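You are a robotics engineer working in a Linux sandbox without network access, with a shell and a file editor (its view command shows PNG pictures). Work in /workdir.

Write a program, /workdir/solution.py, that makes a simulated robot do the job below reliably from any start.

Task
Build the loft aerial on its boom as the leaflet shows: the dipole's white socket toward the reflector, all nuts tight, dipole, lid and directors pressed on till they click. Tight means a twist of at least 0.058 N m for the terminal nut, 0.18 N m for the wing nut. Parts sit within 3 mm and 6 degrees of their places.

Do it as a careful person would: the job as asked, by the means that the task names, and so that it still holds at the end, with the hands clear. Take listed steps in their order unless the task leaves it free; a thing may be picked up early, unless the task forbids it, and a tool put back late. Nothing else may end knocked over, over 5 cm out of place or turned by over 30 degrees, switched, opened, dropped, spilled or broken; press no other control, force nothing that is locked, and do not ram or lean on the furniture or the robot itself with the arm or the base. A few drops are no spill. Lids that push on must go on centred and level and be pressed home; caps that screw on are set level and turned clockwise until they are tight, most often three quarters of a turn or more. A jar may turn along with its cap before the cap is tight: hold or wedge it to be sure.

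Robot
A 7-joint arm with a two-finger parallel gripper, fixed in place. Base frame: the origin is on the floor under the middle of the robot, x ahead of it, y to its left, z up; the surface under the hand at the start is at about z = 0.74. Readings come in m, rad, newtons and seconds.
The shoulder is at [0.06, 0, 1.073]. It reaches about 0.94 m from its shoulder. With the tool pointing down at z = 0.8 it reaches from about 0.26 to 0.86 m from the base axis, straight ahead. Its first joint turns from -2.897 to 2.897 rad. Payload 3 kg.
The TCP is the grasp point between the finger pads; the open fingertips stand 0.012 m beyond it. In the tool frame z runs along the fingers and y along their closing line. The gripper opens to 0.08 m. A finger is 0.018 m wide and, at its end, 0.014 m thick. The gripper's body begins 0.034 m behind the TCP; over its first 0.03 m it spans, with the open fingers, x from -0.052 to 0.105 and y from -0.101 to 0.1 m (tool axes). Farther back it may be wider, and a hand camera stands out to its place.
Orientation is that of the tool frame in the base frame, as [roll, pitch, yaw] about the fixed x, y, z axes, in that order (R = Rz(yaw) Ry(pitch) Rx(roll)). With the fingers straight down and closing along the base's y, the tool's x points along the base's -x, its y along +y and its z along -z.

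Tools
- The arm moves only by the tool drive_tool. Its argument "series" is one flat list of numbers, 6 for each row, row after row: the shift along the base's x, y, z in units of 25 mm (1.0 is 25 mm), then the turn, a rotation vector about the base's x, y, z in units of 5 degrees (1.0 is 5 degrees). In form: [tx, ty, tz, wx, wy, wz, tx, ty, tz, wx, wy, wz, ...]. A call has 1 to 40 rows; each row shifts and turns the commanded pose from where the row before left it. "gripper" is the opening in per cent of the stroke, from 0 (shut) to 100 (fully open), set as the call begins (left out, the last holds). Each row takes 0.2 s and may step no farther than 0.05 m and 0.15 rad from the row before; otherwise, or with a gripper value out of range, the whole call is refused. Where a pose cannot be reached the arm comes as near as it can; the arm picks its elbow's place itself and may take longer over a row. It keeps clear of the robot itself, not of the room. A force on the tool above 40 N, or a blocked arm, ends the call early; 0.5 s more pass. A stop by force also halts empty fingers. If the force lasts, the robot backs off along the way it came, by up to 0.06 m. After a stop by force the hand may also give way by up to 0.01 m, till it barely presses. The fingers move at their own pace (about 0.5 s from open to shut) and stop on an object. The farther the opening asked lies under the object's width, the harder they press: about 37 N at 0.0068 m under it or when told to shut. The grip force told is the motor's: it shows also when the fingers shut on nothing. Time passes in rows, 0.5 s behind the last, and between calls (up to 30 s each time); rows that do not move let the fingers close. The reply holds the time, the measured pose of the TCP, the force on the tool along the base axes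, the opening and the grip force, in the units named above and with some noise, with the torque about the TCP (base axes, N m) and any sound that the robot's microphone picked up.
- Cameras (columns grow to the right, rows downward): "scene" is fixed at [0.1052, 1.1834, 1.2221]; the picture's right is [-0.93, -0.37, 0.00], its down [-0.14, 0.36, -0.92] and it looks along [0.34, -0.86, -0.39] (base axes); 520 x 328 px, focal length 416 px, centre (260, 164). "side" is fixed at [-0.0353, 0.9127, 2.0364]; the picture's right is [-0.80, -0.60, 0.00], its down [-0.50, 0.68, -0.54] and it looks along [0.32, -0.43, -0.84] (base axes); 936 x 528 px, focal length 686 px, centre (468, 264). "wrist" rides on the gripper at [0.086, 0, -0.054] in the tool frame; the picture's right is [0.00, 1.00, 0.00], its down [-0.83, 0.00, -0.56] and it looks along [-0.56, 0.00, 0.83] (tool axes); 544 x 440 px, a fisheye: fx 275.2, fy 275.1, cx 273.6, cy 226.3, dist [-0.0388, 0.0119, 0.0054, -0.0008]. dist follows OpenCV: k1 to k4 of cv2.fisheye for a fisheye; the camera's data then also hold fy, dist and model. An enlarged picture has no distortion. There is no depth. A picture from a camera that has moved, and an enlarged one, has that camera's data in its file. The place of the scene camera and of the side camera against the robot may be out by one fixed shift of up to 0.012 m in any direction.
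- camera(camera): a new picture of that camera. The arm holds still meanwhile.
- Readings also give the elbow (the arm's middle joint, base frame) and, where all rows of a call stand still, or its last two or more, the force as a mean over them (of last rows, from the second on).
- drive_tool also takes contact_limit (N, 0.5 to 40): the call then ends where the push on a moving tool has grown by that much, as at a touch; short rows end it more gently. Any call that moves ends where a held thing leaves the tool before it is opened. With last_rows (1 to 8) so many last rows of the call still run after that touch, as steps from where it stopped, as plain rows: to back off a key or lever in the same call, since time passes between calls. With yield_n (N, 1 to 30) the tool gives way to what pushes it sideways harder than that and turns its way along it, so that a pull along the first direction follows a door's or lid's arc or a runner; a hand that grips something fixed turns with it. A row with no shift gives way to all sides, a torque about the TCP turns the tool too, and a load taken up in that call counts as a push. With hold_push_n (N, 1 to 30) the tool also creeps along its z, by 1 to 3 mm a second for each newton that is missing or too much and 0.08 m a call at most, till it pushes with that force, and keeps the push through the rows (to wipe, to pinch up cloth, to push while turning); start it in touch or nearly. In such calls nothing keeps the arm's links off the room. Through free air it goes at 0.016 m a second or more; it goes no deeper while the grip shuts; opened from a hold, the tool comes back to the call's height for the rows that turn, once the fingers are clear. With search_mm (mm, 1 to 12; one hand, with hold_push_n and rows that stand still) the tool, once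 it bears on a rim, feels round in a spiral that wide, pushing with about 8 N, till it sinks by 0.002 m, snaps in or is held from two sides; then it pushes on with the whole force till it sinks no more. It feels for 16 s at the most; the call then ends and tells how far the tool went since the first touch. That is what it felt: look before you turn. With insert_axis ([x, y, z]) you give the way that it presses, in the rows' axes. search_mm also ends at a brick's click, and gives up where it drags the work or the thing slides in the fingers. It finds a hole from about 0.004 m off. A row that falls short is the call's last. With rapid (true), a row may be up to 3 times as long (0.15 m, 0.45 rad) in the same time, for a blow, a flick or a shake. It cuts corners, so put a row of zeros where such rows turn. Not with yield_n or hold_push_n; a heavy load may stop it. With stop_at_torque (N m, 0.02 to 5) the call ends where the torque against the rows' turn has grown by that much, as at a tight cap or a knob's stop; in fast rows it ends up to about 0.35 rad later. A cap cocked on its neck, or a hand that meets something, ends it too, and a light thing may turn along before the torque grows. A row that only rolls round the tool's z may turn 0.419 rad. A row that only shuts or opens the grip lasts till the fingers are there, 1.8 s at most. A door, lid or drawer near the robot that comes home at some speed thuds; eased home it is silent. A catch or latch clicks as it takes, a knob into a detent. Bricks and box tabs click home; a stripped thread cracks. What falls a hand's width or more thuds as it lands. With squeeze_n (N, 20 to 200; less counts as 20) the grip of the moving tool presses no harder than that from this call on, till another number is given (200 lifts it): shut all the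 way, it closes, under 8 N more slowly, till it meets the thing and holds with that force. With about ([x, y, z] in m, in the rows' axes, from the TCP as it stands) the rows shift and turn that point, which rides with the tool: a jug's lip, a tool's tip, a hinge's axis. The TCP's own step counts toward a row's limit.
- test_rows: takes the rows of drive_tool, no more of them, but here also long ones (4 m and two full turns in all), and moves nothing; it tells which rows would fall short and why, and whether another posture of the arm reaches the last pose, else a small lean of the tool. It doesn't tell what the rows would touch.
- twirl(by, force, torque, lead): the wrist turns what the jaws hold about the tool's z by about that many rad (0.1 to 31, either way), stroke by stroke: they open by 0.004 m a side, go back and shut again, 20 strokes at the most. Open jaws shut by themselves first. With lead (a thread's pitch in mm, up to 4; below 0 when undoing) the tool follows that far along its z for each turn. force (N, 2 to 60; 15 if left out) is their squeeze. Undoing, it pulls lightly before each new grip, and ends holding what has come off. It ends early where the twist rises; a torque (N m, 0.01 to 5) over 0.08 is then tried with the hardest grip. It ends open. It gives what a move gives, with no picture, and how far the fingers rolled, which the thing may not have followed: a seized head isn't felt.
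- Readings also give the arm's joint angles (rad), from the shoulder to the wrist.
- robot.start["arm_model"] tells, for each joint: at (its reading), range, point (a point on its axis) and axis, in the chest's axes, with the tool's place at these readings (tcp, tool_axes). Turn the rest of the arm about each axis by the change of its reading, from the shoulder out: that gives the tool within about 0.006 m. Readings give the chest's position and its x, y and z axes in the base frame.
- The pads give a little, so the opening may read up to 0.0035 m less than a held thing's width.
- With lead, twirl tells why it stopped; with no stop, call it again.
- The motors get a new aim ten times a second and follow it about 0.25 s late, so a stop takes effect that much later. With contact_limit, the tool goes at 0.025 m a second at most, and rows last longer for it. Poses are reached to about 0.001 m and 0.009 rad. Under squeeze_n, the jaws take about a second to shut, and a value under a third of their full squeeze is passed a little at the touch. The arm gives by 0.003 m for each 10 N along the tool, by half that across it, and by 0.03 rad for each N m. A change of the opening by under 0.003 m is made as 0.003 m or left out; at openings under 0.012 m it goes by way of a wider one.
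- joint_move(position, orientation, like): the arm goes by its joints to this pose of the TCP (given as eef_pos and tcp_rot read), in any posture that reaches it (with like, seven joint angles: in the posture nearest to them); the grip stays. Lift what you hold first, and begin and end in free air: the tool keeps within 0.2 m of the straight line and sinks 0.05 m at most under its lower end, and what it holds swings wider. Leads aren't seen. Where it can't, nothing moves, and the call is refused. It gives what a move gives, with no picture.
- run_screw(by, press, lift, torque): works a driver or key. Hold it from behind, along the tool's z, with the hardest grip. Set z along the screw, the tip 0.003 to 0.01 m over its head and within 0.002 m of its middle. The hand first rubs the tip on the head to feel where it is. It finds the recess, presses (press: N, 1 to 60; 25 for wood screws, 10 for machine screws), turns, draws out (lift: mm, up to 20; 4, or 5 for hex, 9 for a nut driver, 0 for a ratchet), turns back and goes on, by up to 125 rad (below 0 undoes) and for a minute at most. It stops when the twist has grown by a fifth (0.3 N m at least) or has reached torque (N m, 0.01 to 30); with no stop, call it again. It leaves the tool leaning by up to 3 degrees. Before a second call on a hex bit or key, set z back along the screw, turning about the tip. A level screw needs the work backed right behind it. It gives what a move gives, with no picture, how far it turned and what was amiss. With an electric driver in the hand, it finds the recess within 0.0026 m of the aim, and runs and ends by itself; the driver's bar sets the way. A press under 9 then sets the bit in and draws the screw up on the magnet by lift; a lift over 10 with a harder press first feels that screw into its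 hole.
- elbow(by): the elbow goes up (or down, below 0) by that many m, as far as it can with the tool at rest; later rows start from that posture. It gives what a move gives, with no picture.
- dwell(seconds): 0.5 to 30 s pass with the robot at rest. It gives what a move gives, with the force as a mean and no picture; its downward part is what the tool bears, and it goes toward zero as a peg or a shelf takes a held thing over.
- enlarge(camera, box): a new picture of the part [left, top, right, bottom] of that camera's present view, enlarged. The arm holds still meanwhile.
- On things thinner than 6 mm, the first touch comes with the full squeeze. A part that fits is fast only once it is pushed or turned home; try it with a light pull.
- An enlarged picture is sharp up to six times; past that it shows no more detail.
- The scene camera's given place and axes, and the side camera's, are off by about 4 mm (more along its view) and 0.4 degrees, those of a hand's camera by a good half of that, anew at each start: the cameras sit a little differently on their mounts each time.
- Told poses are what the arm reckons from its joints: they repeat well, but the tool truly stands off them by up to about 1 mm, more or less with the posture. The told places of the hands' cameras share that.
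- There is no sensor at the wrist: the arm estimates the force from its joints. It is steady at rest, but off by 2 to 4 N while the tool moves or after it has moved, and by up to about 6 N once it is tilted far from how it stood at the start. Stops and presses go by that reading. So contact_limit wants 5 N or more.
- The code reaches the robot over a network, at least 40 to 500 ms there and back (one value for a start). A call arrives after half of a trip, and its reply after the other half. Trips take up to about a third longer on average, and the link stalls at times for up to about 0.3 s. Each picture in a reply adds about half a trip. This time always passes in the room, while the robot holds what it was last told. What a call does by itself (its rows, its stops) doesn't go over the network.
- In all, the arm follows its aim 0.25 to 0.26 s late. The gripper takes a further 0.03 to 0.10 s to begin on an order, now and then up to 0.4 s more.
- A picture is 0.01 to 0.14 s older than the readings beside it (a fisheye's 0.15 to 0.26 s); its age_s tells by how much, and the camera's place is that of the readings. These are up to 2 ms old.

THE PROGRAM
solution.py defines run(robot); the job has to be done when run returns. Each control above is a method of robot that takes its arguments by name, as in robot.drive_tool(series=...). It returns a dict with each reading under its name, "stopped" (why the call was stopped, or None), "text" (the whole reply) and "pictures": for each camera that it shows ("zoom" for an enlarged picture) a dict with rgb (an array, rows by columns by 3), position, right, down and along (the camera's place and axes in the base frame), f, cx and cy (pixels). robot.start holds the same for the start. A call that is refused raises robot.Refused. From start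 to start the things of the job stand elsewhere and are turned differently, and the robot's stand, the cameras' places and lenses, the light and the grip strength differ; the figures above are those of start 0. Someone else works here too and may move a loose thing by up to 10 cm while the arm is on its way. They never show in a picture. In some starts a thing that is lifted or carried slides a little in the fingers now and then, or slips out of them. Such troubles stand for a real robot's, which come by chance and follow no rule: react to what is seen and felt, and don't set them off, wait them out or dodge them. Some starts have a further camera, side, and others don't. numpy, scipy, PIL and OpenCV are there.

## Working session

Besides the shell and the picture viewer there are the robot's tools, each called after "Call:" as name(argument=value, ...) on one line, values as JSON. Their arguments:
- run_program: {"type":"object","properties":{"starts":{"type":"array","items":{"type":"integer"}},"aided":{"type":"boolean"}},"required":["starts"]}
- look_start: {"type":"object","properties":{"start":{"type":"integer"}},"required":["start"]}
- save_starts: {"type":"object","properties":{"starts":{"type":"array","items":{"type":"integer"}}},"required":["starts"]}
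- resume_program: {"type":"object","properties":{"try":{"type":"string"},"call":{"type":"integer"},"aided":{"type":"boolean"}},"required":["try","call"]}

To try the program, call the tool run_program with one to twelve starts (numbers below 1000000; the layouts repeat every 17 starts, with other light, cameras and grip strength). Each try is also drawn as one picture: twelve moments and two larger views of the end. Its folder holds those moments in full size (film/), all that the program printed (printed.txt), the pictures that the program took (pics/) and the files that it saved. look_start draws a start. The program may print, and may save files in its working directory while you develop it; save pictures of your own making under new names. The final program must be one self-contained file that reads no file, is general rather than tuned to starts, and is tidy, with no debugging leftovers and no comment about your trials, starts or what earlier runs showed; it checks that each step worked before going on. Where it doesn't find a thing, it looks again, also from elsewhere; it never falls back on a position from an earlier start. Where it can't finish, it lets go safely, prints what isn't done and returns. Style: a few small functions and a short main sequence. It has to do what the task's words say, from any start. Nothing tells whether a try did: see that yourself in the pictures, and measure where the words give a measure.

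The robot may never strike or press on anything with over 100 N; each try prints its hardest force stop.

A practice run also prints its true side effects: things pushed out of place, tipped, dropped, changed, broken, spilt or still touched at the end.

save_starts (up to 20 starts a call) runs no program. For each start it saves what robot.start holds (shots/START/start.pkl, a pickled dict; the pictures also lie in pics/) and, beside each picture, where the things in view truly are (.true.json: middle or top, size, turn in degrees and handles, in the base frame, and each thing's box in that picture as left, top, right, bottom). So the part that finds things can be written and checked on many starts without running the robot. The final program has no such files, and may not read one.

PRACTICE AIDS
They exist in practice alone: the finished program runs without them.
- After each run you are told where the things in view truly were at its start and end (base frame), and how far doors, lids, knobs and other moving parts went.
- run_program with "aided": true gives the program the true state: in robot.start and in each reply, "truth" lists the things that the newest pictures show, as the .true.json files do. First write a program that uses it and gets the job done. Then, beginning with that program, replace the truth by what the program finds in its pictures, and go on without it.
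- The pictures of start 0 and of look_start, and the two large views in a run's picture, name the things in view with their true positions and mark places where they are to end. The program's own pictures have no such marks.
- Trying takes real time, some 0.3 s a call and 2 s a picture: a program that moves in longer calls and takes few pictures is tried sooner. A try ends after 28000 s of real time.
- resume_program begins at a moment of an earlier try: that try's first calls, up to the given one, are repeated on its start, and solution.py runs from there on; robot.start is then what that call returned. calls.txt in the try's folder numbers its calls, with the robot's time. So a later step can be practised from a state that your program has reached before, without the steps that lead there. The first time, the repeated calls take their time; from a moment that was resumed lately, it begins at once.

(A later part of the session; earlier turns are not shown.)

```bash
cd /workdir && cat src/a_geom.py src/d_arm.py
```

```text
"""Builds the loft aerial on its boom, in the order of the leaflet.

Every part has a small solid model. Parts are found by their colours in pictures of the hand's
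camera and measured by fitting the model's edges, on the table and again between the fingers.
Grasps are chosen by testing a model of hand and arm against the models of all that was found.
"""
import contextlib
import functools
import itertools
import re
import time

import cv2
import numpy as np
from scipy.ndimage import gaussian_filter
from scipy.spatial import ConvexHull, cKDTree
from scipy.spatial.transform import Rotation

MM = 0.001
X, Y, Z = np.eye(3)


# ---------------------------------------------------------------- poses (4 x 4 matrices)

def shift(x=0.0, y=0.0, z=0.0):
    T = np.eye(4)
    T[:3, 3] = x, y, z
    return T


def turn(axis, degrees):
    T = np.eye(4)
    T[:3, :3] = Rotation.from_rotvec(np.radians(degrees) * np.asarray(axis, float)).as_matrix()
    return T


def nudge(step):
    """The pose given by a shift and a rotation vector."""
    T = shift(*step[:3])
    T[:3, :3] = Rotation.from_rotvec(step[3:6]).as_matrix()
    return T


def inv(T):
    out = np.eye(4)
    out[:3, :3] = T[:3, :3].T
    out[:3, 3] = -T[:3, :3].T @ T[:3, 3]
    return out


def apply(T, points):
    return np.asarray(points, float) @ T[:3, :3].T + T[:3, 3]


def rotvec(T):
    return Rotation.from_matrix(T[:3, :3]).as_rotvec()


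def gap(A, B):
    """Distance (m) and angle (degrees) between two poses."""
    return np.linalg.norm(A[:3, 3] - B[:3, 3]), np.degrees(np.linalg.norm(rotvec(inv(A) @ B)))


def heading(v):
    return np.degrees(np.arctan2(v[1], v[0]))


def wrap(degrees):
    return (degrees + 180) % 360 - 180


def raised(T, z):
    return shift(z=max(0.0, z - T[2, 3])) @ T


def pointing_down(point, yaw, lean=0.0):
    """A tool pose. At yaw 0 the camera is on the -x side; a positive lean lowers the camera."""
    return shift(*point) @ turn(Z, yaw) @ turn(Y, 180 - lean)


# ---------------------------------------------------------------- solid models

def box(x, y, z):
    return np.array(list(itertools.product(x, y, z)), float)


def rod(a, b, radius, sides=32):
    a, b = np.array(a, float), np.array(b, float)
    u = np.cross(b - a, X if abs((b - a)[0]) < 0.9 * np.linalg.norm(b - a) else Z)
    v = np.cross(b - a, u)
    angles = np.linspace(0, 2 * np.pi, sides, endpoint=False)[:, None]
    ring = np.cos(angles) * u / np.linalg.norm(u) + np.sin(angles) * v / np.linalg.norm(v)
    return np.vstack([a + radius * ring, b + radius * ring])


def post(x, y, z, radius):
    return rod((x, y, z[0]), (x, y, z[1]), radius)


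def plate(outline, y):
    """A flat solid with this outline in x and z."""
    return np.array([(x, side, z) for x, z in outline for side in y], float)


class Shape:
    """A union of convex solids, each given as (colour, corner points in mm)."""

    def __init__(self, solids, spacing=1.0):
        self.colours = np.array([colour for colour, _ in solids])
        self.solids = [points * MM for _, points in solids]
        self.corners = np.vstack(self.solids)
        self.low, self.high = self.corners.min(0), self.corners.max(0)
        hulls = [ConvexHull(points) for points in self.solids]
        planes = [np.unique(hull.equations.round(7), axis=0) for hull in hulls]
        self.planes = np.vstack(planes)
        self.first_plane = np.cumsum([0] + [len(p) for p in planes[:-1]])
        edges = [edge_points(hull, spacing * MM) for hull in hulls]
        self.points, self.tangents, self.face_a, self.face_b = np.vstack(edges).transpose(1, 0, 2)
        self.edge_colours = np.repeat(self.colours, [len(e) for e in edges])
        self.sharp = (self.face_a * self.face_b).sum(1) < 0.85
        grain = max(4, 4 * spacing) * MM
        surface = np.vstack([self.corners, self.points] + [face_points(hull, 0.7 * grain) for hull in hulls])
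        self.cloud = surface[np.unique((surface / grain).round(), axis=0, return_index=True)[1]]

    def clearance(self, points, most):
        """How far the nearest of the points stays outside, up to a most."""
        for axis in (2, 0, 1):
            points = points[(points[:, axis] > self.low[axis] - most) & (points[:, axis] < self.high[axis] + most)]
        heights = points @ self.planes[:, :3].T + self.planes[:, 3]
        return np.maximum.reduceat(heights, self.first_plane, axis=1).min(initial=most)

    def hides(self, points, eye, margin=-0.05 * MM):
        """For each point, whether the shape lies between it and the eye."""
        near = (points @ self.planes[:, :3].T + self.planes[:, 3] - margin).astype(np.float32)
        slope = (self.planes[:, :3] @ eye + self.planes[:, 3] - margin).astype(np.float32) - near
        crossing = -near / np.where(slope == 0, 1e-12, slope)
        enter = np.maximum.reduceat(np.where(slope < 0, crossing, 0), self.first_plane, axis=1)
        leave = np.minimum.reduceat(np.where(slope >= 0, crossing, 1), self.first_plane, axis=1)
        return (np.maximum(enter, 0) < np.minimum(leave, 1)).any(1)


def edge_points(hull, spacing):
    """Points along a hull's edges, each with its tangent and the normals on both sides."""
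    found, run = [], 0.0
    normals = hull.equations[:, :3]
    for i, neighbours in enumerate(hull.neighbors):
        for k, j in enumerate(neighbours):
            if j > i and normals[i] @ normals[j] < 0.99999:
                a, b = hull.points[np.delete(hull.simplices[i], k)]
                length = np.linalg.norm(b - a)
                run += length / spacing
                count, run = int(run), run % 1
                found += [(a + (b - a) * (n + 0.5) / count, (b - a) / length, normals[i], normals[j])
                          for n in range(count)]
    return np.array(found).reshape(-1, 4, 3)


def face_points(hull, spacing):
    triangles = hull.points[hull.simplices]
    areas = np.linalg.norm(np.cross(triangles[:, 1] - triangles[:, 0], triangles[:, 2] - triangles[:, 0]), axis=1)
    triangles = np.repeat(triangles, (areas / spacing ** 2).astype(int), axis=0)
    return np.einsum("ni,nij->nj", np.random.default_rng(0).dirichlet(np.ones(3), len(triangles)), triangles)


# ---------------------------------------------------------------- the arm

ELBOW_RANGE, LEAST_BEND, WRIST_FROM_SHOULDER = (0.52, 2.99), 0.75, 0.225


class Trouble(Exception):
    """Something did not go as planned."""


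class NoWay(Trouble):
    """No move was found, and none was made."""


class Bump(Trouble):
    """The hand or its load has met something that was not thought to be there."""


class Kinematics:
    """Works on many postures at once; poses are in the base frame."""

    def __init__(self, start):
        model = start["arm_model"]
        chest = np.array(start["chest position"])
        self.at, self.axes = np.array(model["at"]), np.array(model["axis"])
        self.axes /= np.linalg.norm(self.axes, axis=1, keepdims=True)
        self.low, self.high = np.array(model["range"]).T
        self.low[3], self.high[3] = ELBOW_RANGE
        self.points = np.array(model["point"]) + chest
        self.tool = told_pose(start)
        self.cross = np.cross(np.eye(3), self.axes[:, None])

    def forward(self, q):
        """Tool poses, and each joint's axis and a point on it."""
        R, p, axes, points = np.tile(np.eye(3), (len(q), 1, 1)), np.zeros((len(q), 3)), [], []
        for angle, axis, point, K in zip((q - self.at).T[:, :, None, None], self.axes, self.points, self.cross):
            axes.append(R @ axis)
            points.append(R @ point + p)
            R = R @ (np.eye(3) + np.sin(angle) * K + (1 - np.cos(angle)) * (K @ K))
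            p = points[-1] - R @ point
        T = np.tile(np.eye(4), (len(q), 1, 1))
        T[:, :3, :3], T[:, :3, 3] = R, p
        return T @ self.tool, np.stack(axes, 1), np.stack(points, 1)

    def solve(self, goals, q, steps, ease=0.0):
        """Moves postures q toward the goals by least joint motion, as the arm itself does; with
        ease, also toward an upright elbow and the middle of the ranges. Tells which arrived."""
        q = np.array(q, float)
        for step in range(steps + 1):
            T, axes, points = self.forward(q)
            spin = Rotation.from_matrix(goals[:, :3, :3] @ T[:, :3, :3].transpose(0, 2, 1)).as_rotvec()
            error = np.hstack([goals[:, :3, 3] - T[:, :3, 3], 0.3 * spin])
            if step == steps:
                return q, np.linalg.norm(error, axis=1) < 1.5 * MM
            J = np.concatenate([np.cross(axes, T[:, None, :3, 3] - points), 0.3 * axes], 2)
            drift = -ease * (step < steps - 5) * self.strain_slope(q)
            wanted = error - np.einsum("nji,nj->ni", J, drift)
            move = J @ np.linalg.solve(J.transpose(0, 2, 1) @ J + 1e-4 * np.eye(6), wanted[:, :, None])
            move = move[:, :, 0] + drift
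            q += move / np.maximum(1, np.abs(move).max(1, keepdims=True) / 0.4)
            q = np.clip(q, self.low + 0.03, self.high - 0.03)

    def strain(self, q):
        """Grows toward the joints' limits, a stretched elbow and a straight wrist."""
        near_limit = np.maximum(0, 1 - np.minimum(q - self.low, self.high - q) / 0.4).sum(1)
        return 3 * near_limit + 3 * np.maximum(0, 1 - q[:, 3]) + 3 * np.maximum(0, 0.4 - q[:, 5])

    def strain_slope(self, q):
        spent = (2 * q - self.low - self.high) / (self.high - self.low)
        return 2 * spent ** 7 + q * (0, 0, 0.6, 0, 0.1, 0, 0)

    def postures(self, goals, wrist=0.0):
        """An easy posture for each goal, with the wrist rolled about so far, and whether it reaches
        it with room to draw back and to rise past the shoulder."""
        bearing = np.arctan2(goals[:, 1, 3], goals[:, 0, 3] - self.points[0, 0])
        q = np.outer(bearing, np.eye(7)[0]) + (0, 0.3, 0, 2.0, wrist, 0.9, 0)
        q[:, 6] = bearing - wrist - np.arctan2(-goals[:, 0, 1], goals[:, 1, 1])
        middle = (self.low[6] + self.high[6]) / 2
        q[:, 6] = np.clip((q[:, 6] - middle + np.pi) % (2 * np.pi) - np.pi + middle, self.low[6], self.high[6])
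        q, reached = self.solve(goals, q, 30, ease=0.3)
        wrists = self.forward(q)[2][:, 5] - self.points[0]
        reached &= np.hypot(wrists[:, 0], wrists[:, 1]) > WRIST_FROM_SHOULDER
        drawn_back, arrived = self.solve(goals @ shift(z=-0.025), q, 6)
        reached &= arrived & (drawn_back[:, 3] > LEAST_BEND)
        return q, reached & (self.solve(shift(z=0.1) @ goals, q, 10)[1] | (goals[:, 2, 3] > TABLE_Z + 0.15))

    def lifts(self, T, posture, heights):
        """The postures for a pose as it is raised to each of the heights, or as near as it gets. It
        is drawn in or out if it must be."""
        outward, least_bend = turn(Z, heading(T[:3, 3]))[:3, 0], min(LEAST_BEND, posture[3] - 0.01)
        for z in heights:
            goals = np.array([shift(*step * outward) @ raised(T, z) for step in (0, -0.02, 0.03, -0.05, 0.07, -0.1)])
            q, reached = self.solve(goals, [posture] * len(goals), 12)
            reached &= q[:, 3] > least_bend
            posture = q[reached.argmax()] if reached.any() else posture
            yield posture


def told_pose(reading):
    T = shift(*reading["eef_pos"])
    T[:3, :3] = Rotation.from_euler("xyz", reading["tcp_rot"]).as_matrix()
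    return T


def between(A, B, step=0.04, degrees=7.0):
    """Poses on the straight way from A (left out) to B."""
    distance, angle = gap(A, B)
    count = int(max(1, np.ceil(distance / step), np.ceil(angle / degrees)))
    way = np.r_[B[:3, 3] - A[:3, 3], rotvec(B @ inv(A))]
    return [shift(*(A[:3, 3] + k * way[:3])) @ nudge(np.r_[0, 0, 0, k * way[3:]]) @ shift(*-A[:3, 3]) @ A
            for k in np.arange(1, count + 1) / count]


class Arm:
    """The robot's calls in terms of poses."""

    def __init__(self, robot):
        self.robot, self.reading = robot, robot.start
        self.kinematics = Kinematics(robot.start)
        self.aim = self.tool
        self.lens = robot.start["pictures"]["wrist"]
        self.told_mount = inv(self.tool) @ camera_pose(self.lens)
        self.correction, self.table_colour, self.snaps = np.eye(4), None, 0

    tool = property(lambda self: told_pose(self.reading))
    joints = property(lambda self: np.array(self.reading["joint angles"]))
    opening = property(lambda self: self.reading["gripper_width"])
    mount = property(lambda self: self.told_mount @ self.correction)

    def call(self, name, **arguments):
        try:
            self.reading = getattr(self.robot, name)(**arguments)
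        except self.robot.Refused as refusal:
            raise Trouble(f"the robot refused a move ({refusal})") from refusal
        self.aim = self.tool
        self.snaps += bool(re.search(r"heard:.*(snap|click)", self.reading["text"]))
        return self.reading

    def drive(self, poses, rest=0, **options):
        """Runs rows through the poses, then rows that stand still. True if nothing stopped it."""
        poses = [self.aim] + list(poses)
        rows = [np.r_[(b - a)[:3, 3] / 0.025, np.degrees(rotvec(b @ inv(a))) / 5] for a, b in zip(poses, poses[1:])]
        rows += [np.zeros(6)] * rest
        for first in range(0, len(rows), 40):
            reading = self.call("drive_tool", series=np.ravel(rows[first:first + 40]).tolist(), **options)
            if reading["stopped"] or re.search("out of reach|leant on", reading["text"]):
                return False
        if gap(self.tool, poses[-1])[0] < 1.5 * MM:
            self.aim = poses[-1]
        return True

    def move(self, *goals, step=0.04, degrees=7.0, **options):
        stops = (self.aim,) + goals
        return self.drive([T for a, b in zip(stops, stops[1:]) for T in between(a, b, step, degrees)], **options)

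    def settle(self, goal, point=(0, 0, 0), within=0.35 * MM, **options):
        """Goes to a nearby pose and trims away, at a point of the tool, what the joints' coarse steps leave over."""
        free = self.move(goal, step=0.01, **options)
        for _ in range(3):
            error = apply(goal, point) - apply(self.tool, point)
            if not free or (np.linalg.norm(error[:2]) < within and abs(error[2]) < 2 * within):
                break
            free = self.move(shift(*0.7 * error) @ self.aim, **options)
        return free

    def grip(self, opening, **options):
        return self.drive([], rest=4, gripper=float(np.clip(opening / 0.08 * 100, 0, 100)), **options)

    def swing(self, goal, posture):
        """Goes by the joints, to the posture nearest to the one given."""
        self.call("joint_move", position=goal[:3, 3].tolist(), like=posture.tolist(),
                  orientation=Rotation.from_matrix(goal[:3, :3]).as_euler("xyz").tolist())

    def picture(self, box):
        time.sleep(0.3)  # The camera's pictures are late, and the arm has to be at rest in them.
        zoom = self.robot.enlarge(camera="wrist", box=[int(v) for v in box])["pictures"]["zoom"]
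        view = View(zoom, camera_pose(zoom) @ inv(self.told_mount), self.opening, self.table_colour)
        view.camera = view.told @ self.correction
        return view

    def look(self, points, margin=0.01):
        """An enlarged picture that takes in the points."""
        q = apply(inv(self.tool @ self.mount), np.atleast_2d(points))
        off_axis = np.hypot(q[:, 0], q[:, 1]) + 1e-9
        angle = np.arctan2(off_axis, q[:, 2])
        radius = self.lens["f"] * angle * np.polyval(np.r_[self.lens["dist"][::-1], 1], angle ** 2)
        pixels = q[:, :2] * (radius / off_axis)[:, None] + (self.lens["cx"], self.lens["cy"])
        low, high = pixels.min(0), pixels.max(0)
        half = np.maximum((high - low) / 2 + margin * self.lens["f"] / np.linalg.norm(q, axis=1).mean(), 40)
        size = np.array(self.lens["rgb"].shape[1::-1])
        middle = np.clip((low + high) / 2, 80, size - 80)
        return self.picture(np.r_[np.maximum(middle - half, 30), np.minimum(middle + half, size - 30)])
```

```bash
cd /workdir && cat src/i_mount.py src/j_main.py
```

```text
# ---------------------------------------------------------------- mounting

def seat_offset(view, bench, part):
    """How far sideways the boom and what is on it appear from where they are reckoned to be."""
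    fixed = [(BOOM, bench.boom)] + [(other.shape, other.pose) for other in bench.parts if other.mounted]
    front = view.hand() + [(part.shape, view.tool @ inv(part.grasp.tool))]

    def scene(values):
        things = [(shape, shift(*values) @ T) for shape, T in fixed]
        return [(view, *thing, front + [other for other in things if other is not thing]) for thing in things]

    values, _ = fit(scene, (1.0 * MM, 1.0 * MM, 0.8 * MM), (1.5, 0.8, 0.4, 0.2))
    log('seat', _, values @ view.tool[:3, :3] * 1000)
    return shift(*values[:2])


def line_up(arm, bench, part, seat, posture):
    """Carries the part to above its seat, measures both there and lines them up. Returns the seat's pose."""
    room = bench.room(part)
    clear = next((z for z in np.arange(0.01, 0.08, 0.002) if room.around(part.shape, shift(z=z) @ seat) > 0.006), 0.08)
    carry(arm, bench, part, shift(z=clear + 0.01) @ seat @ part.grasp.tool, posture)
    stretch = [seat[:3, 3] + 0.055 * s * bench.boom[:3, 0] for s in SIDES]
    body = np.clip(corners(part, arm.tool @ inv(part.grasp.tool)), seat[:3, 3] - 0.06, seat[:3, 3] + 0.09)
    view = arm.look(np.vstack([stretch, body]), 0.004)
    held, share = in_hand(view, part, bench.things(part))
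    distance, angle = gap(held, part.grasp.tool)
    if share < 0.45 or distance > 4.5 * MM or angle > 3:
        raise Trouble(f"the {part.kind.name} has shifted in the fingers")
    part.grasp.tool = held
    seat = seat_offset(view, bench, part) @ seat
    for z in sorted({clear - 0.003, min(clear - 0.003, 0.015)}, reverse=True):
        if not arm.settle(shift(z=z) @ seat @ held, inv(held)[:3, 3], contact_limit=8):
            break
    return seat


def height(arm, part, seat):
    log('   where', (inv(seat) @ arm.tool @ inv(part.grasp.tool))[:3, 3] * 1000)
    return (arm.tool @ inv(part.grasp.tool) - seat)[2, 3]


def feel_in(arm, push):
    arm.drive([], rest=5, hold_push_n=push, search_mm=3)


def lower_home(arm, part, seat):
    """Lets a part down over its studs."""
    for _ in range(5):
        arm.move(shift(z=-height(arm, part, seat) - 3 * MM) @ arm.aim, step=0.003, contact_limit=6)
        if height(arm, part, seat) < 5.5 * MM:
            return
        feel_in(arm, 10)
        if height(arm, part, seat) > 10 * MM:
            along_boom = (inv(seat) @ arm.tool @ inv(part.grasp.tool))[0, 3]
            arm.move(shift(z=2 * MM) @ arm.aim, shift(*2 * MM * Z - along_boom * seat[:3, 0]) @ arm.aim,
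                     contact_limit=6)
    raise Trouble(f"the {part.kind.name} does not go over its stud")


def press_on(arm, part, seat):
    """Presses a part on till it clicks or, with no click heard, withstands a light pull."""
    snaps = arm.snaps
    for push in (25, 30, 30):
        feel_in(arm, push)
        left = height(arm, part, seat)
        if left < 8 * MM and arm.snaps > snaps:
            return
        if left < 2.5 * MM and not arm.move(shift(z=0.008) @ arm.aim, step=0.001, contact_limit=8):
            return
    raise Trouble(f"the {part.kind.name} did not click")


def set_on_thread(arm, part, seat):
    feel_in(arm, 6)
    if not 2.5 * MM < height(arm, part, seat) < 9.6 * MM:
        raise Trouble(f"the {part.kind.name} missed its stud")


def rolled(T, degrees, step):
    return [T @ turn(Z, angle) for angle in np.linspace(0, degrees, int(abs(degrees) / step) + 2)[1:]]


def stroke(arm, end):
    """Rolls the hand on to an end pose. True if the nut stops it twice at the same place."""
    def left():
        return (heading(arm.aim[:3, 0]) - heading(end[:3, 0]) + 60) % 360 - 60

    stopped_at = np.inf
    while not arm.drive(rolled(end @ turn(Z, -left()), left(), 5.5), stop_at_torque=0.45):
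        log('   torque stop at', left())
        gained, stopped_at = stopped_at - left(), left()
        arm.drive(rolled(arm.aim, -12, 5))
        if gained < 12:
            return True
    return False


def screw_on_wing_nut(arm, part, seat):
    """Starts the nut in the grip, then turns it by its wings with half-open fingers, stroke by stroke."""
    set_on_thread(arm, part, seat)
    arm.drive(rolled(arm.aim, min(200, np.degrees(arm.kinematics.high[6] - 0.35 - arm.joints[6])), 12), hold_push_n=4)
    end = pointing_down(apply(seat, (0, 0, 0.019)), heading(-arm.tool[:3, 0]))
    arm.grip(0.02)
    part.grasp, part.pose, back = None, seat, 180
    for count in range(24):
        above = shift(z=0.022) @ end
        left = (heading(arm.aim[:3, 0]) - heading(end[:3, 0]) + 60) % 360 - 60
        arm.drive(between(arm.aim, above @ turn(Z, -left), 0.012) + rolled(above @ turn(Z, -left), left - back, 22))
        if not arm.move(end @ turn(Z, -back), step=0.01, contact_limit=8):
            back = 40 + (back - 100) % 180
        elif stroke(arm, end):
            log('   tight after', count + 1)
            return
        else:
            back = 220
    raise Trouble("the wing nut did not come tight")


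def screw_on_terminal_nut(arm, part, seat):
    """Twirls the nut down till the twist stops it twice at the same place or, with the fingers
    slipping at the end of its thread, three times running."""
    set_on_thread(arm, part, seat)
    part.grasp, part.pose, turned, stops = None, seat, 0.0, 0
    for _ in range(9):
        reading = arm.call("twirl", by=20, force=20, torque=0.08, lead=0.65 * (turned < 42))
        roll = abs(float(re.search(r"fingers rolled: (\S+)", reading["text"])[1]))
        turned, stops = turned + roll, (stops + 1) * ("twist" in (reading["stopped"] or ""))
        if (stops and roll < 0.3) or (stops > 2 and turned > 42):
            arm.call("twirl", by=0.5, force=20, torque=0.11)
            return
    raise Trouble("the terminal nut did not come tight")


FASTENERS = {REFLECTOR: lower_home, BOARD: lower_home, WING_NUT: screw_on_wing_nut, TERMINAL_NUT: screw_on_terminal_nut}


def release(arm, bench, part):
    """Opens the fingers as far as there is room, if they are still shut, and lifts the hand."""
    if part.grasp:
        width, room = round(part.grasp.hold.width / MM), bench.room(part)
        openings = [w for w in (width + 12, width + 8) if w <= 80 and room.around(hand_shape(w), arm.tool) > 1.5 * MM]
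        arm.grip((openings + [width + 4])[0] * MM)
    part.grasp, above = None, shift(z=0.045) @ arm.aim
    if not any(arm.move(above, step=0.01, contact_limit=12) for _ in range(3)):
        raise Trouble(f"the fingers are caught on the {part.kind.name}")


def seated(view, bench, part):
    """Whether the view shows the part on its seat."""
    kind, blockers = part.kind, view.hand() + bench.things(part)
    spread = (1.5 * MM,) * 3 + (0.02, 0.02, 1.0 if kind is WING_NUT else 0.02)
    values, share = fit(lambda at: [(view, part.shape, about_middle(kind, part.pose, at), blockers)],
                        spread, (1.5, 0.8, 0.4, 0.3))
    log('seated', len(VIEWS) - 1, kind.name, share, values[:3] * 1000, np.degrees(values[3:]), check(kind, part.pose))
    return share > 0.5 and np.linalg.norm(values[:3]) < 3 * MM and np.linalg.norm(values[3:5]) < np.radians(4)


def inspect(arm, bench, part):
    """Makes sure of a mounted part from where the hand is, or else from other sides."""
    if not seated(arm.look(corners(part, part.pose)), bench, part):
        views = (look_at(arm, bench, part.middle, part.kind.radius + 0.01, 0.15 + part.kind.radius, side, part)
                 for side in ((0.4, -0.7, 1), (0.7, 0.3, 1), Z))
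        if not any(seated(view, bench, part) for view in views):
            raise Trouble(f"the {part.kind.name} is not on its seat")


def mount(arm, bench, part, grasp, source, seat, posture):
    log('MOUNT', part.kind.name, 'hold', part.kind.holds.index(grasp.hold), 'margin', grasp.margin, 'q7', posture[6])
    take(arm, bench, part, grasp, source)
    seat = line_up(arm, bench, part, seat, posture)
    FASTENERS.get(part.kind, press_on)(arm, part, seat)
    release(arm, bench, part)
    part.pose, part.mounted = bench.seat(part), True
    if part.kind is WING_NUT:
        part.pose = part.pose @ turn(Z, heading(arm.tool[:3, 0]) - heading(bench.boom[:3, 0]) + 30)
    inspect(arm, bench, part)


# ---------------------------------------------------------------- the job

def advance(arm, bench, part):
    """Mounts the part if it stands ready, else makes one move toward that."""
    locate(arm, bench, part)
    room = bench.room(part)
    for margin in () if part.leans else MARGINS:
        if plan := plan_mount(arm.kinematics, bench, room, part, part.pose, margin):
            return mount(arm, bench, part, *plan)
    return prepare(arm, bench, part)


def rescue(arm, bench, part):
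    """Moves a part out of the way of what is yet to be mounted."""
    locate(arm, bench, part)
    if not stays_in_reach(arm.kinematics, bench, part):
        prepare(arm, bench, part)


def attempt(action, arm, bench, part):
    bench.in_work = part
    try:
        action(arm, bench, part)
    except Trouble as trouble:
        print(f"Starting again: {trouble}.")
        log('TROUBLE', trouble)
        for _ in range(3):
            with contextlib.suppress(Trouble):
                return recover(arm, bench, isinstance(trouble, Bump))


def do_step(arm, bench, part):
    for later in bench.parts[bench.parts.index(part) + 1:]:
        for _ in range(4):
            if later.pose is not None and (later.glimpsed or not stays_in_reach(arm.kinematics, bench, later)):
                attempt(rescue, arm, bench, later)
    for _ in range(20):
        attempt(advance, arm, bench, part)
        if part.mounted:
            return
        if part.vain_searches > 2:
            break
    raise Trouble(f"the {part.kind.name} could not be mounted")


def look_round(arm):
    """Finds the boom, the leaflet and the parts."""
    for _ in range(3):
        bench = Bench(find_boom(arm))
        if calibrate(arm, bench):
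            bench.leaflet = find_leaflet(arm, bench)
            survey(arm, bench, bench.parts)
            return bench
    raise Trouble("the boom could not be measured")


def run(robot):
    arm, done = Arm(robot), 0
    try:
        bench = look_round(arm)
        for part in bench.parts:
            do_step(arm, bench, part)
            done += 1
        print("The aerial is built.")
    except Trouble as trouble:
        print(f"Stopped: {trouble}. Not mounted: {', '.join(kind.name for kind, _ in STEPS[done:])}.")
    with contextlib.suppress(Trouble):
        withdraw(arm)
```

```bash
cd /workdir && cat src/g_plan.py
```

```text
# ---------------------------------------------------------------- choosing grasps and places

STANDOFF, TIP_GAP, EDGE_ROOM, MARGINS = 0.035, 1.2 * MM, 0.17, (7 * MM, 2.5 * MM)
FREE_X, FREE_Y = (-0.285, 0.76), (-0.195, 0.26)
ELBOW_ROOM = Shape([("air", post(0, 0, (0, 1), 140))], 2.0)
CARRY_LEANS, TURN_LEANS = (0, -18, 16, -30, 32, -40, -50), (-52, -48, -25, 0, 30, 34)
# From how far off (degrees) a part falls into its upright rest or into another one, where that is unusual.
LANDING_TILTS = {(BOARD, True): (4, 8, 12, 55, 68), (WING_NUT, True): (4, 8, 12, 24, 35.5), (DIPOLE, False): (1, 3)}


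class Station:
    """A pose of the tool at the work with the arm's posture, and the ways from there into free air
    for the hand with its load and for the empty hand."""

    def __init__(self, tool, posture, laden, empty):
        self.tool, self.posture, self.laden, self.empty = tool, posture, laden, empty

    def follow(self, values):
        """Shifts and turns the station along with its part."""
        change = on_table(self.tool, values) @ inv(self.tool)
        self.tool, self.laden, self.empty = change @ self.tool, change @ self.laden, change @ self.empty


class Grasp:
    """The tool's pose in a part's frame, and the opening to come and go with. A grasp for turning
    the part has a landing: the part's pose as it is set down, and as it then settles."""

    def __init__(self, hold, tool, cost, margin, landing=None):
        self.hold, self.tool, self.cost, self.margin, self.landing = hold, tool, cost, margin, landing
        self.opening = min(0.08, hold.width + 0.004 + 1.2 * margin)
        self.hand = hand_shape(round(self.opening / MM))

    def fits(self, part, closing_hand):
        points = apply(inv(self.tool), part.shape.cloud)
        return self.hand.clearance(points, 2 * MM) > MM and closing_hand.clearance(points, MM) > 0

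    def bites(self, part):
        """Whether something of the part lies well between the pads."""
        x, _, z = apply(inv(self.tool), np.vstack([part.shape.cloud, part.shape.points])).T
        return ((np.abs(x) < 5 * MM) & (z < 4.5 * MM) & (z > -0.02)).any()


def rough_holds(room, part):
    """Holds made up for a part as it lies: level ones across its top, at places along its length
    and in directions taken from the boom's."""
    cloud, count = apply(part.pose, np.vstack([part.shape.cloud, part.shape.corners])), int(part.shape.high[1] / 0.02)
    for y in 0.0185 * np.arange(-count, count + 1):
        spans = []
        for angle in heading(room.table[:3, 0]) + np.arange(0, 180, 15):
            frame = shift(*apply(part.pose, part.kind.middle + y * Y)) @ turn(Z, angle)
            slab = apply(inv(frame), cloud)
            slab = slab[np.abs(slab[:, 1]) < 0.0095]
            slab = slab[slab[:, 2] > slab[:, 2].max(initial=-1) - 0.02] / MM
            if len(slab) and np.ptp(slab[:, 0]) < 72:
                middle = (slab.min(0) + slab.max(0)) / 2 * MM
                spans.append((np.ptp(slab[:, 0]), inv(part.pose) @ frame @ shift(*middle)))
        for width, T in spans:
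            twist = 5 + np.degrees(np.arctan2(width - min(span[0] for span in spans), 18))
            yield Hold(T[:3, 3] / MM, T[:3, 0], width, slack=10, twist=twist)


def grasps_at(room, part, pose, holds, leans, margin):
    """The ways of putting the hand to those of the holds that are level, clear of the table and of
    the part itself. Where the hand leans most, it may also stop short of a rough hold."""
    grasps = []
    for hold, side, lean in itertools.product(holds, SIDES, leans):
        across, hand = side * pose[:3, :3] @ hold.axis, hand_shape(round(hold.width / MM) + 2)
        for short in (0, 4 * MM, 7 * MM)[:3 if hold.rough and lean < -35 else 1] * bool(abs(across[2]) < 0.15):
            tool = pointing_down(apply(pose, hold.point) + short * np.cross(across, Z), heading(across) - 90, lean)
            rise = max(0.0, TIP_GAP - room.over_table(hand, tool))
            off_middle = np.linalg.norm((hold.point - part.kind.middle)[:2])
            cost = abs(lean) / 40 + hold.twist / 10 + off_middle / 0.04 + rise / 0.01 + short / 0.002
            grasp = Grasp(hold, inv(pose) @ shift(z=rise) @ tool, cost, margin)
            if rise <= hold.slack and grasp.fits(part, hand) and (not hold.rough or grasp.bites(part)):
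                grasps.append(grasp)
    return grasps


def way_out(room, tool, hand, margin, sideways=False, load=None, beside=None):
    """The shortest clear way between a pose at the work and one with open air above, or None. A
    part, given as its shape with its pose, may go along as a load or stay beside the hand."""
    checks = [(room, [(hand, np.eye(4))], margin)]
    if beside:
        checks.append((Room(room.table, [beside]), [(hand, np.eye(4))], 0.0))
    if not all(among.passable(bodies, [tool], least) for among, bodies, least in checks):
        return None
    if load:
        checks.append((room, [(load[0], inv(tool) @ load[1])], np.clip(room.around(*load) - MM, -2 * MM, 0.5 * MM)))
    bearings = np.r_[heading(tool[:3, 1]) + (90, 270), heading(room.table[:3, 0]) + np.arange(0, 360, 45)]
    steps = [np.zeros(3), -0.025 * tool[:3, 2]][::1 if load else -1]
    steps += [length * turn(Z, angle)[:3, 0] for length in (0.03, 0.06, 0.1, 0.15) * sideways for angle in bearings]
    lift = 3 * MM * Z * bool(load)
    for step in steps:
        way = [shift(*offset) @ tool for offset in (lift, step + lift, step + (STANDOFF - step[2]) * Z)]
        poses = between(way[0], way[1], 0.005) + between(way[1], way[2], 0.005)
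        poses += between(way[2], shift(z=0.13) @ way[2], 0.012)
        if all(among.passable(bodies, poses[::-1], least) for among, bodies, least in checks):
            return way
    return None


def reachable(kinematics, room, tools, costs=0.0, wrists=(0.0,)):
    """Index and posture for those of the tool's poses that the arm can take, the easiest first."""
    for wrist in wrists if len(tools) else ():
        postures, reached = kinematics.postures(np.array(tools), wrist)
        reached &= room.forearm_clear(kinematics, postures)
        totals = np.where(reached, kinematics.strain(postures) + costs, np.inf)
        yield from ((i, postures[i]) for i in np.argsort(totals) if totals[i] < np.inf)


def pickups(kinematics, room, part, pose, grasps, sideways=True):
    """Those of the grasps that can be made and left with the part, best first, each with its station.
    For rough holds, the last resort, the wrist may be rolled over."""
    tools = [pose @ grasp.tool for grasp in grasps]
    costs = [grasp.cost + part.setbacks(tool) for grasp, tool in zip(grasps, tools)]
    wrists = (0.0, -2.3, 2.3) if any(grasp.hold.rough for grasp in grasps) else (0.0,)
    for i, posture in reachable(kinematics, room, tools, costs, wrists):
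        grasp, tool = grasps[i], tools[i]
        empty = way_out(room, tool, grasp.hand, grasp.margin, sideways, beside=(part.shape, pose))
        if laden := empty and way_out(room, tool, grasp.hand, grasp.margin, sideways, load=(part.shape, pose)):
            yield grasp, Station(tool, posture, laden, empty)


def plan_mount(kinematics, bench, room, part, pose, margin):
    """A firm grasp for an upright part with its station at the table, and its pose on the seat with
    the arm's posture there; or None."""
    firm = [hold for hold in part.kind.holds if hold.firm and upright(pose)]
    for grasp, source in pickups(kinematics, room, part, pose, grasps_at(room, part, pose, firm, [0], margin)):
        seats = bench.seat(part) @ part.kind.twins
        in_reach = reachable(kinematics, room, seats @ grasp.tool)
        for i, posture in sorted(in_reach, key=lambda found: abs(found[1][6] + 1.3)):
            if way_out(room, seats[i] @ grasp.tool, hand_shape(round(grasp.hold.width / MM) + 3), 0.3 * MM):
                return grasp, source, seats[i], posture
    return None


def turns_to(room, part, pose, rest, margin):
    """Grasps by which a part can be turned so nearly into another of its rests that it falls into it."""
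    found, up = [], pose[:3, :3] @ rest[2, :3]
    tilts = np.array(LANDING_TILTS.get((part.kind, upright(rest)), (4, 8, 12)))
    for grasp in grasps_at(room, part, pose, part.kind.holds, TURN_LEANS + (-12,) * (part.kind is DIPOLE), margin):
        axis = (pose @ grasp.tool)[:3, 1]
        angle = np.degrees(np.arctan2(np.cross(up, Z) @ axis, up[2]))
        for tilt in np.sign(angle) * tilts if abs(axis @ up) < 0.3 else ():
            turned = about_middle(part.kind, pose, np.r_[0, 0, 0, axis * np.radians(angle - tilt)])
            tipped = room.set_down(part.shape, turned)
            pivot = min(apply(tipped, part.shape.corners), key=lambda corner: corner[2])
            settled = room.set_down(part.shape, shift(*pivot) @ turn(axis, tilt) @ shift(*-pivot) @ tipped)
            tool = tipped @ grasp.tool
            fingertips = apply(room.to_table @ tool, box((-0.009, 0.009), (0,), (0.012,)))[:, 2].min()
            rise = max(0.0, TIP_GAP - fingertips)
            cost = grasp.cost + abs(tilt) / 8 + tool[2, 2]
            new = Grasp(grasp.hold, inv(tipped) @ shift(z=rise) @ tool, cost, margin, (tipped, settled))
            lowest = min(room.over_table(new.hand, T @ new.tool) for T in (pose, tipped))
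            falls_free = new.hand.clearance(apply(inv(tipped @ new.tool) @ settled, part.shape.cloud), MM) > 0.5 * MM
            if (tool[2, 2] < -0.5 and rise <= new.hold.slack and lowest > 0.8 * TIP_GAP
                    and new.fits(part, new.hand) and falls_free):
                found.append(new)
                break
    return found


def laid_down(room, part, grasp):
    """The pose in which a part is put down: as it lay or, if it leaned on something, as low as the hand can lay it."""
    axis, poses = (part.pose @ grasp.tool)[:3, 1], []
    for angle in np.radians(range(-60, 61, 5)) if part.leans else [0]:
        T = room.set_down(part.shape, about_middle(part.kind, part.pose, np.r_[0, 0, 0, axis * angle]))
        if angle == 0 or (T @ grasp.tool)[2, 2] < -0.7:
            poses.append(shift(z=max(0.0, 0.8 * TIP_GAP - room.over_table(grasp.hand, T @ grasp.tool))) @ T)
    return min(poses, key=lambda T: apply(T, part.kind.middle)[2])


def places(rooms, part, pose, near, slop):
    """Moves of a pose to free places on the table, by a shift and a turn about the upright, each
    with its cost. Roomy places away from tall things and the table's edge, and near to a point, come
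    first. The part may land off its place by a slop."""
    cell, table, middle = 0.005, rooms[0].table, apply(pose, part.kind.middle)
    local = apply(inv(table), np.vstack([room.cloud for room in rooms]))
    xs, ys = (np.arange(low, high, cell) for low, high in (FREE_X, FREE_Y))

    def distances(points):
        free = np.uint8(np.histogram2d(*points[:, :2].T, bins=(xs, ys))[0] == 0)
        grid = cell * cv2.distanceTransform(free, cv2.DIST_L2, 3).T
        return lambda spots: cv2.remap(grid, np.float32((spots[..., :2] - (xs[0], ys[0])) / cell),
                                       None, cv2.INTER_NEAREST)

    from_things, from_tall_things = distances(local), distances(local[(local[:, 2] > 0.045) & (local[:, 2] < 0.15)])
    spots = np.stack(np.meshgrid(xs[::4], ys[::4], [0.0]), -1).reshape(-1, 3)
    points = apply(table, spots)
    spot_costs = (np.maximum(0, 0.12 - from_tall_things(spots[None])[0]) / 0.025
                  + np.linalg.norm(points - near, axis=1) / 0.25
                  + np.maximum(0, np.abs(np.linalg.norm(points[:, :2], axis=1) - 0.56) - 0.15) / 0.04
                  + np.maximum(0, TABLE_FRONT + EDGE_ROOM - spots[:, 1]) / 0.022)
    footprint = (apply(pose, part.shape.cloud[::len(part.shape.cloud) // 60 + 1]) - middle) @ table[:3, :3]
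    found = []
    for yaw in range(-180, 180, 20):
        gaps = from_things(spots[:, None] + apply(turn(Z, yaw), footprint)).min(1) - slop
        costs = spot_costs + np.maximum(0, 0.05 - gaps) / 0.015 + abs(yaw) / 240
        found += [(cost, yaw, *point[:2]) for cost, point in zip(costs[gaps > 0.015], points[gaps > 0.015])]
    for cost, yaw, x, y in sorted(found):
        yield cost, shift(x, y) @ turn(Z, yaw) @ shift(*-middle[:2])


def plan_place(kinematics, rooms, part, grasp, near, leads_on):
    """A station for setting the held part down so that the work leads on from there, and the
    part's pose there; or None."""
    tipped, settled = grasp.landing or [laid_down(rooms[0], part, grasp)] * 2
    moves, tried = places(rooms, part, settled, near, part.kind.radius * np.sin(np.radians(grasp.hold.twist))), []
    while len(tried) < 30 and (batch := list(itertools.islice(moves, 300))):
        tools = [move @ tipped @ grasp.tool for _, move in batch]
        for i, posture in reachable(kinematics, rooms[0], tools, [cost for cost, _ in batch]):
            pose = batch[i][1] @ settled
            if any(distance < 0.045 and angle < 30 for distance, angle in (gap(pose, T) for T in tried)):
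                continue
            held = part.shape, batch[i][1] @ tipped
            if laden := way_out(rooms[0], tools[i], grasp.hand, grasp.margin + 3 * MM, load=held):
                empty = way_out(rooms[0], tools[i], grasp.hand, grasp.margin, beside=held)
                if empty and leads_on(pose):
                    return Station(tools[i], posture, laden, empty), pose
                tried.append(pose)
    return None


def off_the_edge(kinematics, room, station, bodies):
    """A pose close over a station's way out, as much farther from the table's edge as is wise and clear."""
    start = station.laden[-1]
    lack = TABLE_FRONT + EDGE_ROOM - apply(room.to_table, start[:3, 3])[1]
    for length, rise in itertools.product(np.arange(lack, 0.015, -0.02), (0.0, 0.02)):
        end = shift(*length * room.table[:3, 1] + rise * Z) @ start
        postures, reached = kinematics.solve(np.array([end, shift(z=0.1) @ end]), [station.posture] * 2, 12)
        way = between(start, end, 0.008) + between(end, shift(z=0.13) @ end, 0.012)
        if reached.all() and room.forearm_clear(kinematics, postures).all() and room.passable(bodies, way, MARGINS[0]):
            return end
    return start


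def plan_shift(kinematics, rooms, part, grasps, leads_on):
    """One of the grasps with its stations for taking the part to a place from which the work leads
    on, and the part's pose there; or None."""
    for grasp, source in itertools.islice(pickups(kinematics, rooms[0], part, part.pose, grasps), 4):
        if found := plan_place(kinematics, rooms, part, grasp, source.laden[-1][:3, 3], leads_on):
            return grasp, source, *found
    return None


def on_wing_tips(table, T):
    """The pose that a lying wing nut takes when its wings are pressed down."""
    rest = WING_NUT.rests[-1]
    return shift(*apply(T, WING_NUT.middle)[:2], table[2, 3]) @ turn(Z, heading(T[:3, 2]) - heading(rest[:3, 2])) @ rest


def plan_levelling(kinematics, room, part):
    """A station with the fingertips just over the wings of a wing nut that has rolled on to one wing; or None."""
    if part.kind is WING_NUT and abs(part.pose[2, 0]) > 0.15:
        spot = np.r_[apply(part.pose, (0, 0, 0.0235))[:2], room.table[2, 3] + 0.018]
        tools = [pointing_down(spot, heading(part.pose[:3, 2]) + yaw) for yaw in (0, 180)]
        for i, posture in reachable(kinematics, room, tools, [part.setbacks(tool) for tool in tools]):
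            if way := way_out(room, shift(z=0.01) @ tools[i], hand_shape(17), MARGINS[1], sideways=True):
                if room.passable([(hand_shape(17), np.eye(4))], [tools[i]], MARGINS[1]):
                    return Station(tools[i], posture, way, way)
    return None


def plan_preparation(kinematics, bench, part, away_from=None):
    """The next move toward the part's standing upright where it can be taken for mounting."""
    room, ahead, pose, roomy = bench.room(part), bench.room_ahead(part), part.pose, MARGINS[0] + 2 * MM
    rooms = [room, ahead] + ([Room(room.table, [(ELBOW_ROOM, shift(*away_from.middle))])] if away_from else [])

    def better_rests(T):
        return [rest for rest in part.kind.rests[:1 if part.kind is WING_NUT else None] if rest[2, 2] > T[2, 2] + 0.02]

    def leads_on(T):
        if part.leans:
            return True
        if upright(T):
            return plan_mount(kinematics, bench, ahead, part, T, roomy)
        T = on_wing_tips(bench.table, T) if part.kind is WING_NUT else T
        return any(any(pickups(kinematics, ahead, part, T, turns_to(ahead, part, T, rest, roomy), False))
                   for rest in better_rests(T))

    def options():
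        for rest, margin in itertools.product([] if part.leans else better_rests(pose), MARGINS):
            yield turns_to(room, part, pose, rest, margin)
        for margin in MARGINS:
            yield grasps_at(room, part, pose, part.kind.holds, CARRY_LEANS, margin)
        for margin in (*MARGINS, MM):
            yield grasps_at(room, part, pose, rough_holds(room, part), CARRY_LEANS, margin)

    return next(filter(None, (plan_shift(kinematics, rooms, part, grasps, leads_on) for grasps in options())), None)


def plan_progress(kinematics, bench, part):
    """The part with the plan of its preparation or, if it is hemmed in, a neighbour with a plan for moving it away."""
    gaps = {other: cKDTree(apply(other.pose, other.shape.cloud)).query(part.middle)[0] for other in bench.loose()}
    for other in sorted(gaps, key=lambda other: (other is not part, gaps[other])):
        away_from = None if other is part else part
        if gaps[other] < ELBOW_ROOM.high[0] and (plan := plan_preparation(kinematics, bench, other, away_from)):
            return other, plan
    return part, None


def stays_in_reach(kinematics, bench, part):
    """Whether the part lies on the table and can still be lifted straight up when its step comes:
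    by an upright hand, if it has to be turned anyway."""
    ahead, leans = bench.room_ahead(part), CARRY_LEANS if upright(part.pose) else [0]
    grasps = [] if part.leans else grasps_at(ahead, part, part.pose, part.kind.holds, leans, MARGINS[0])
    return any(pickups(kinematics, ahead, part, part.pose, grasps, False))
```

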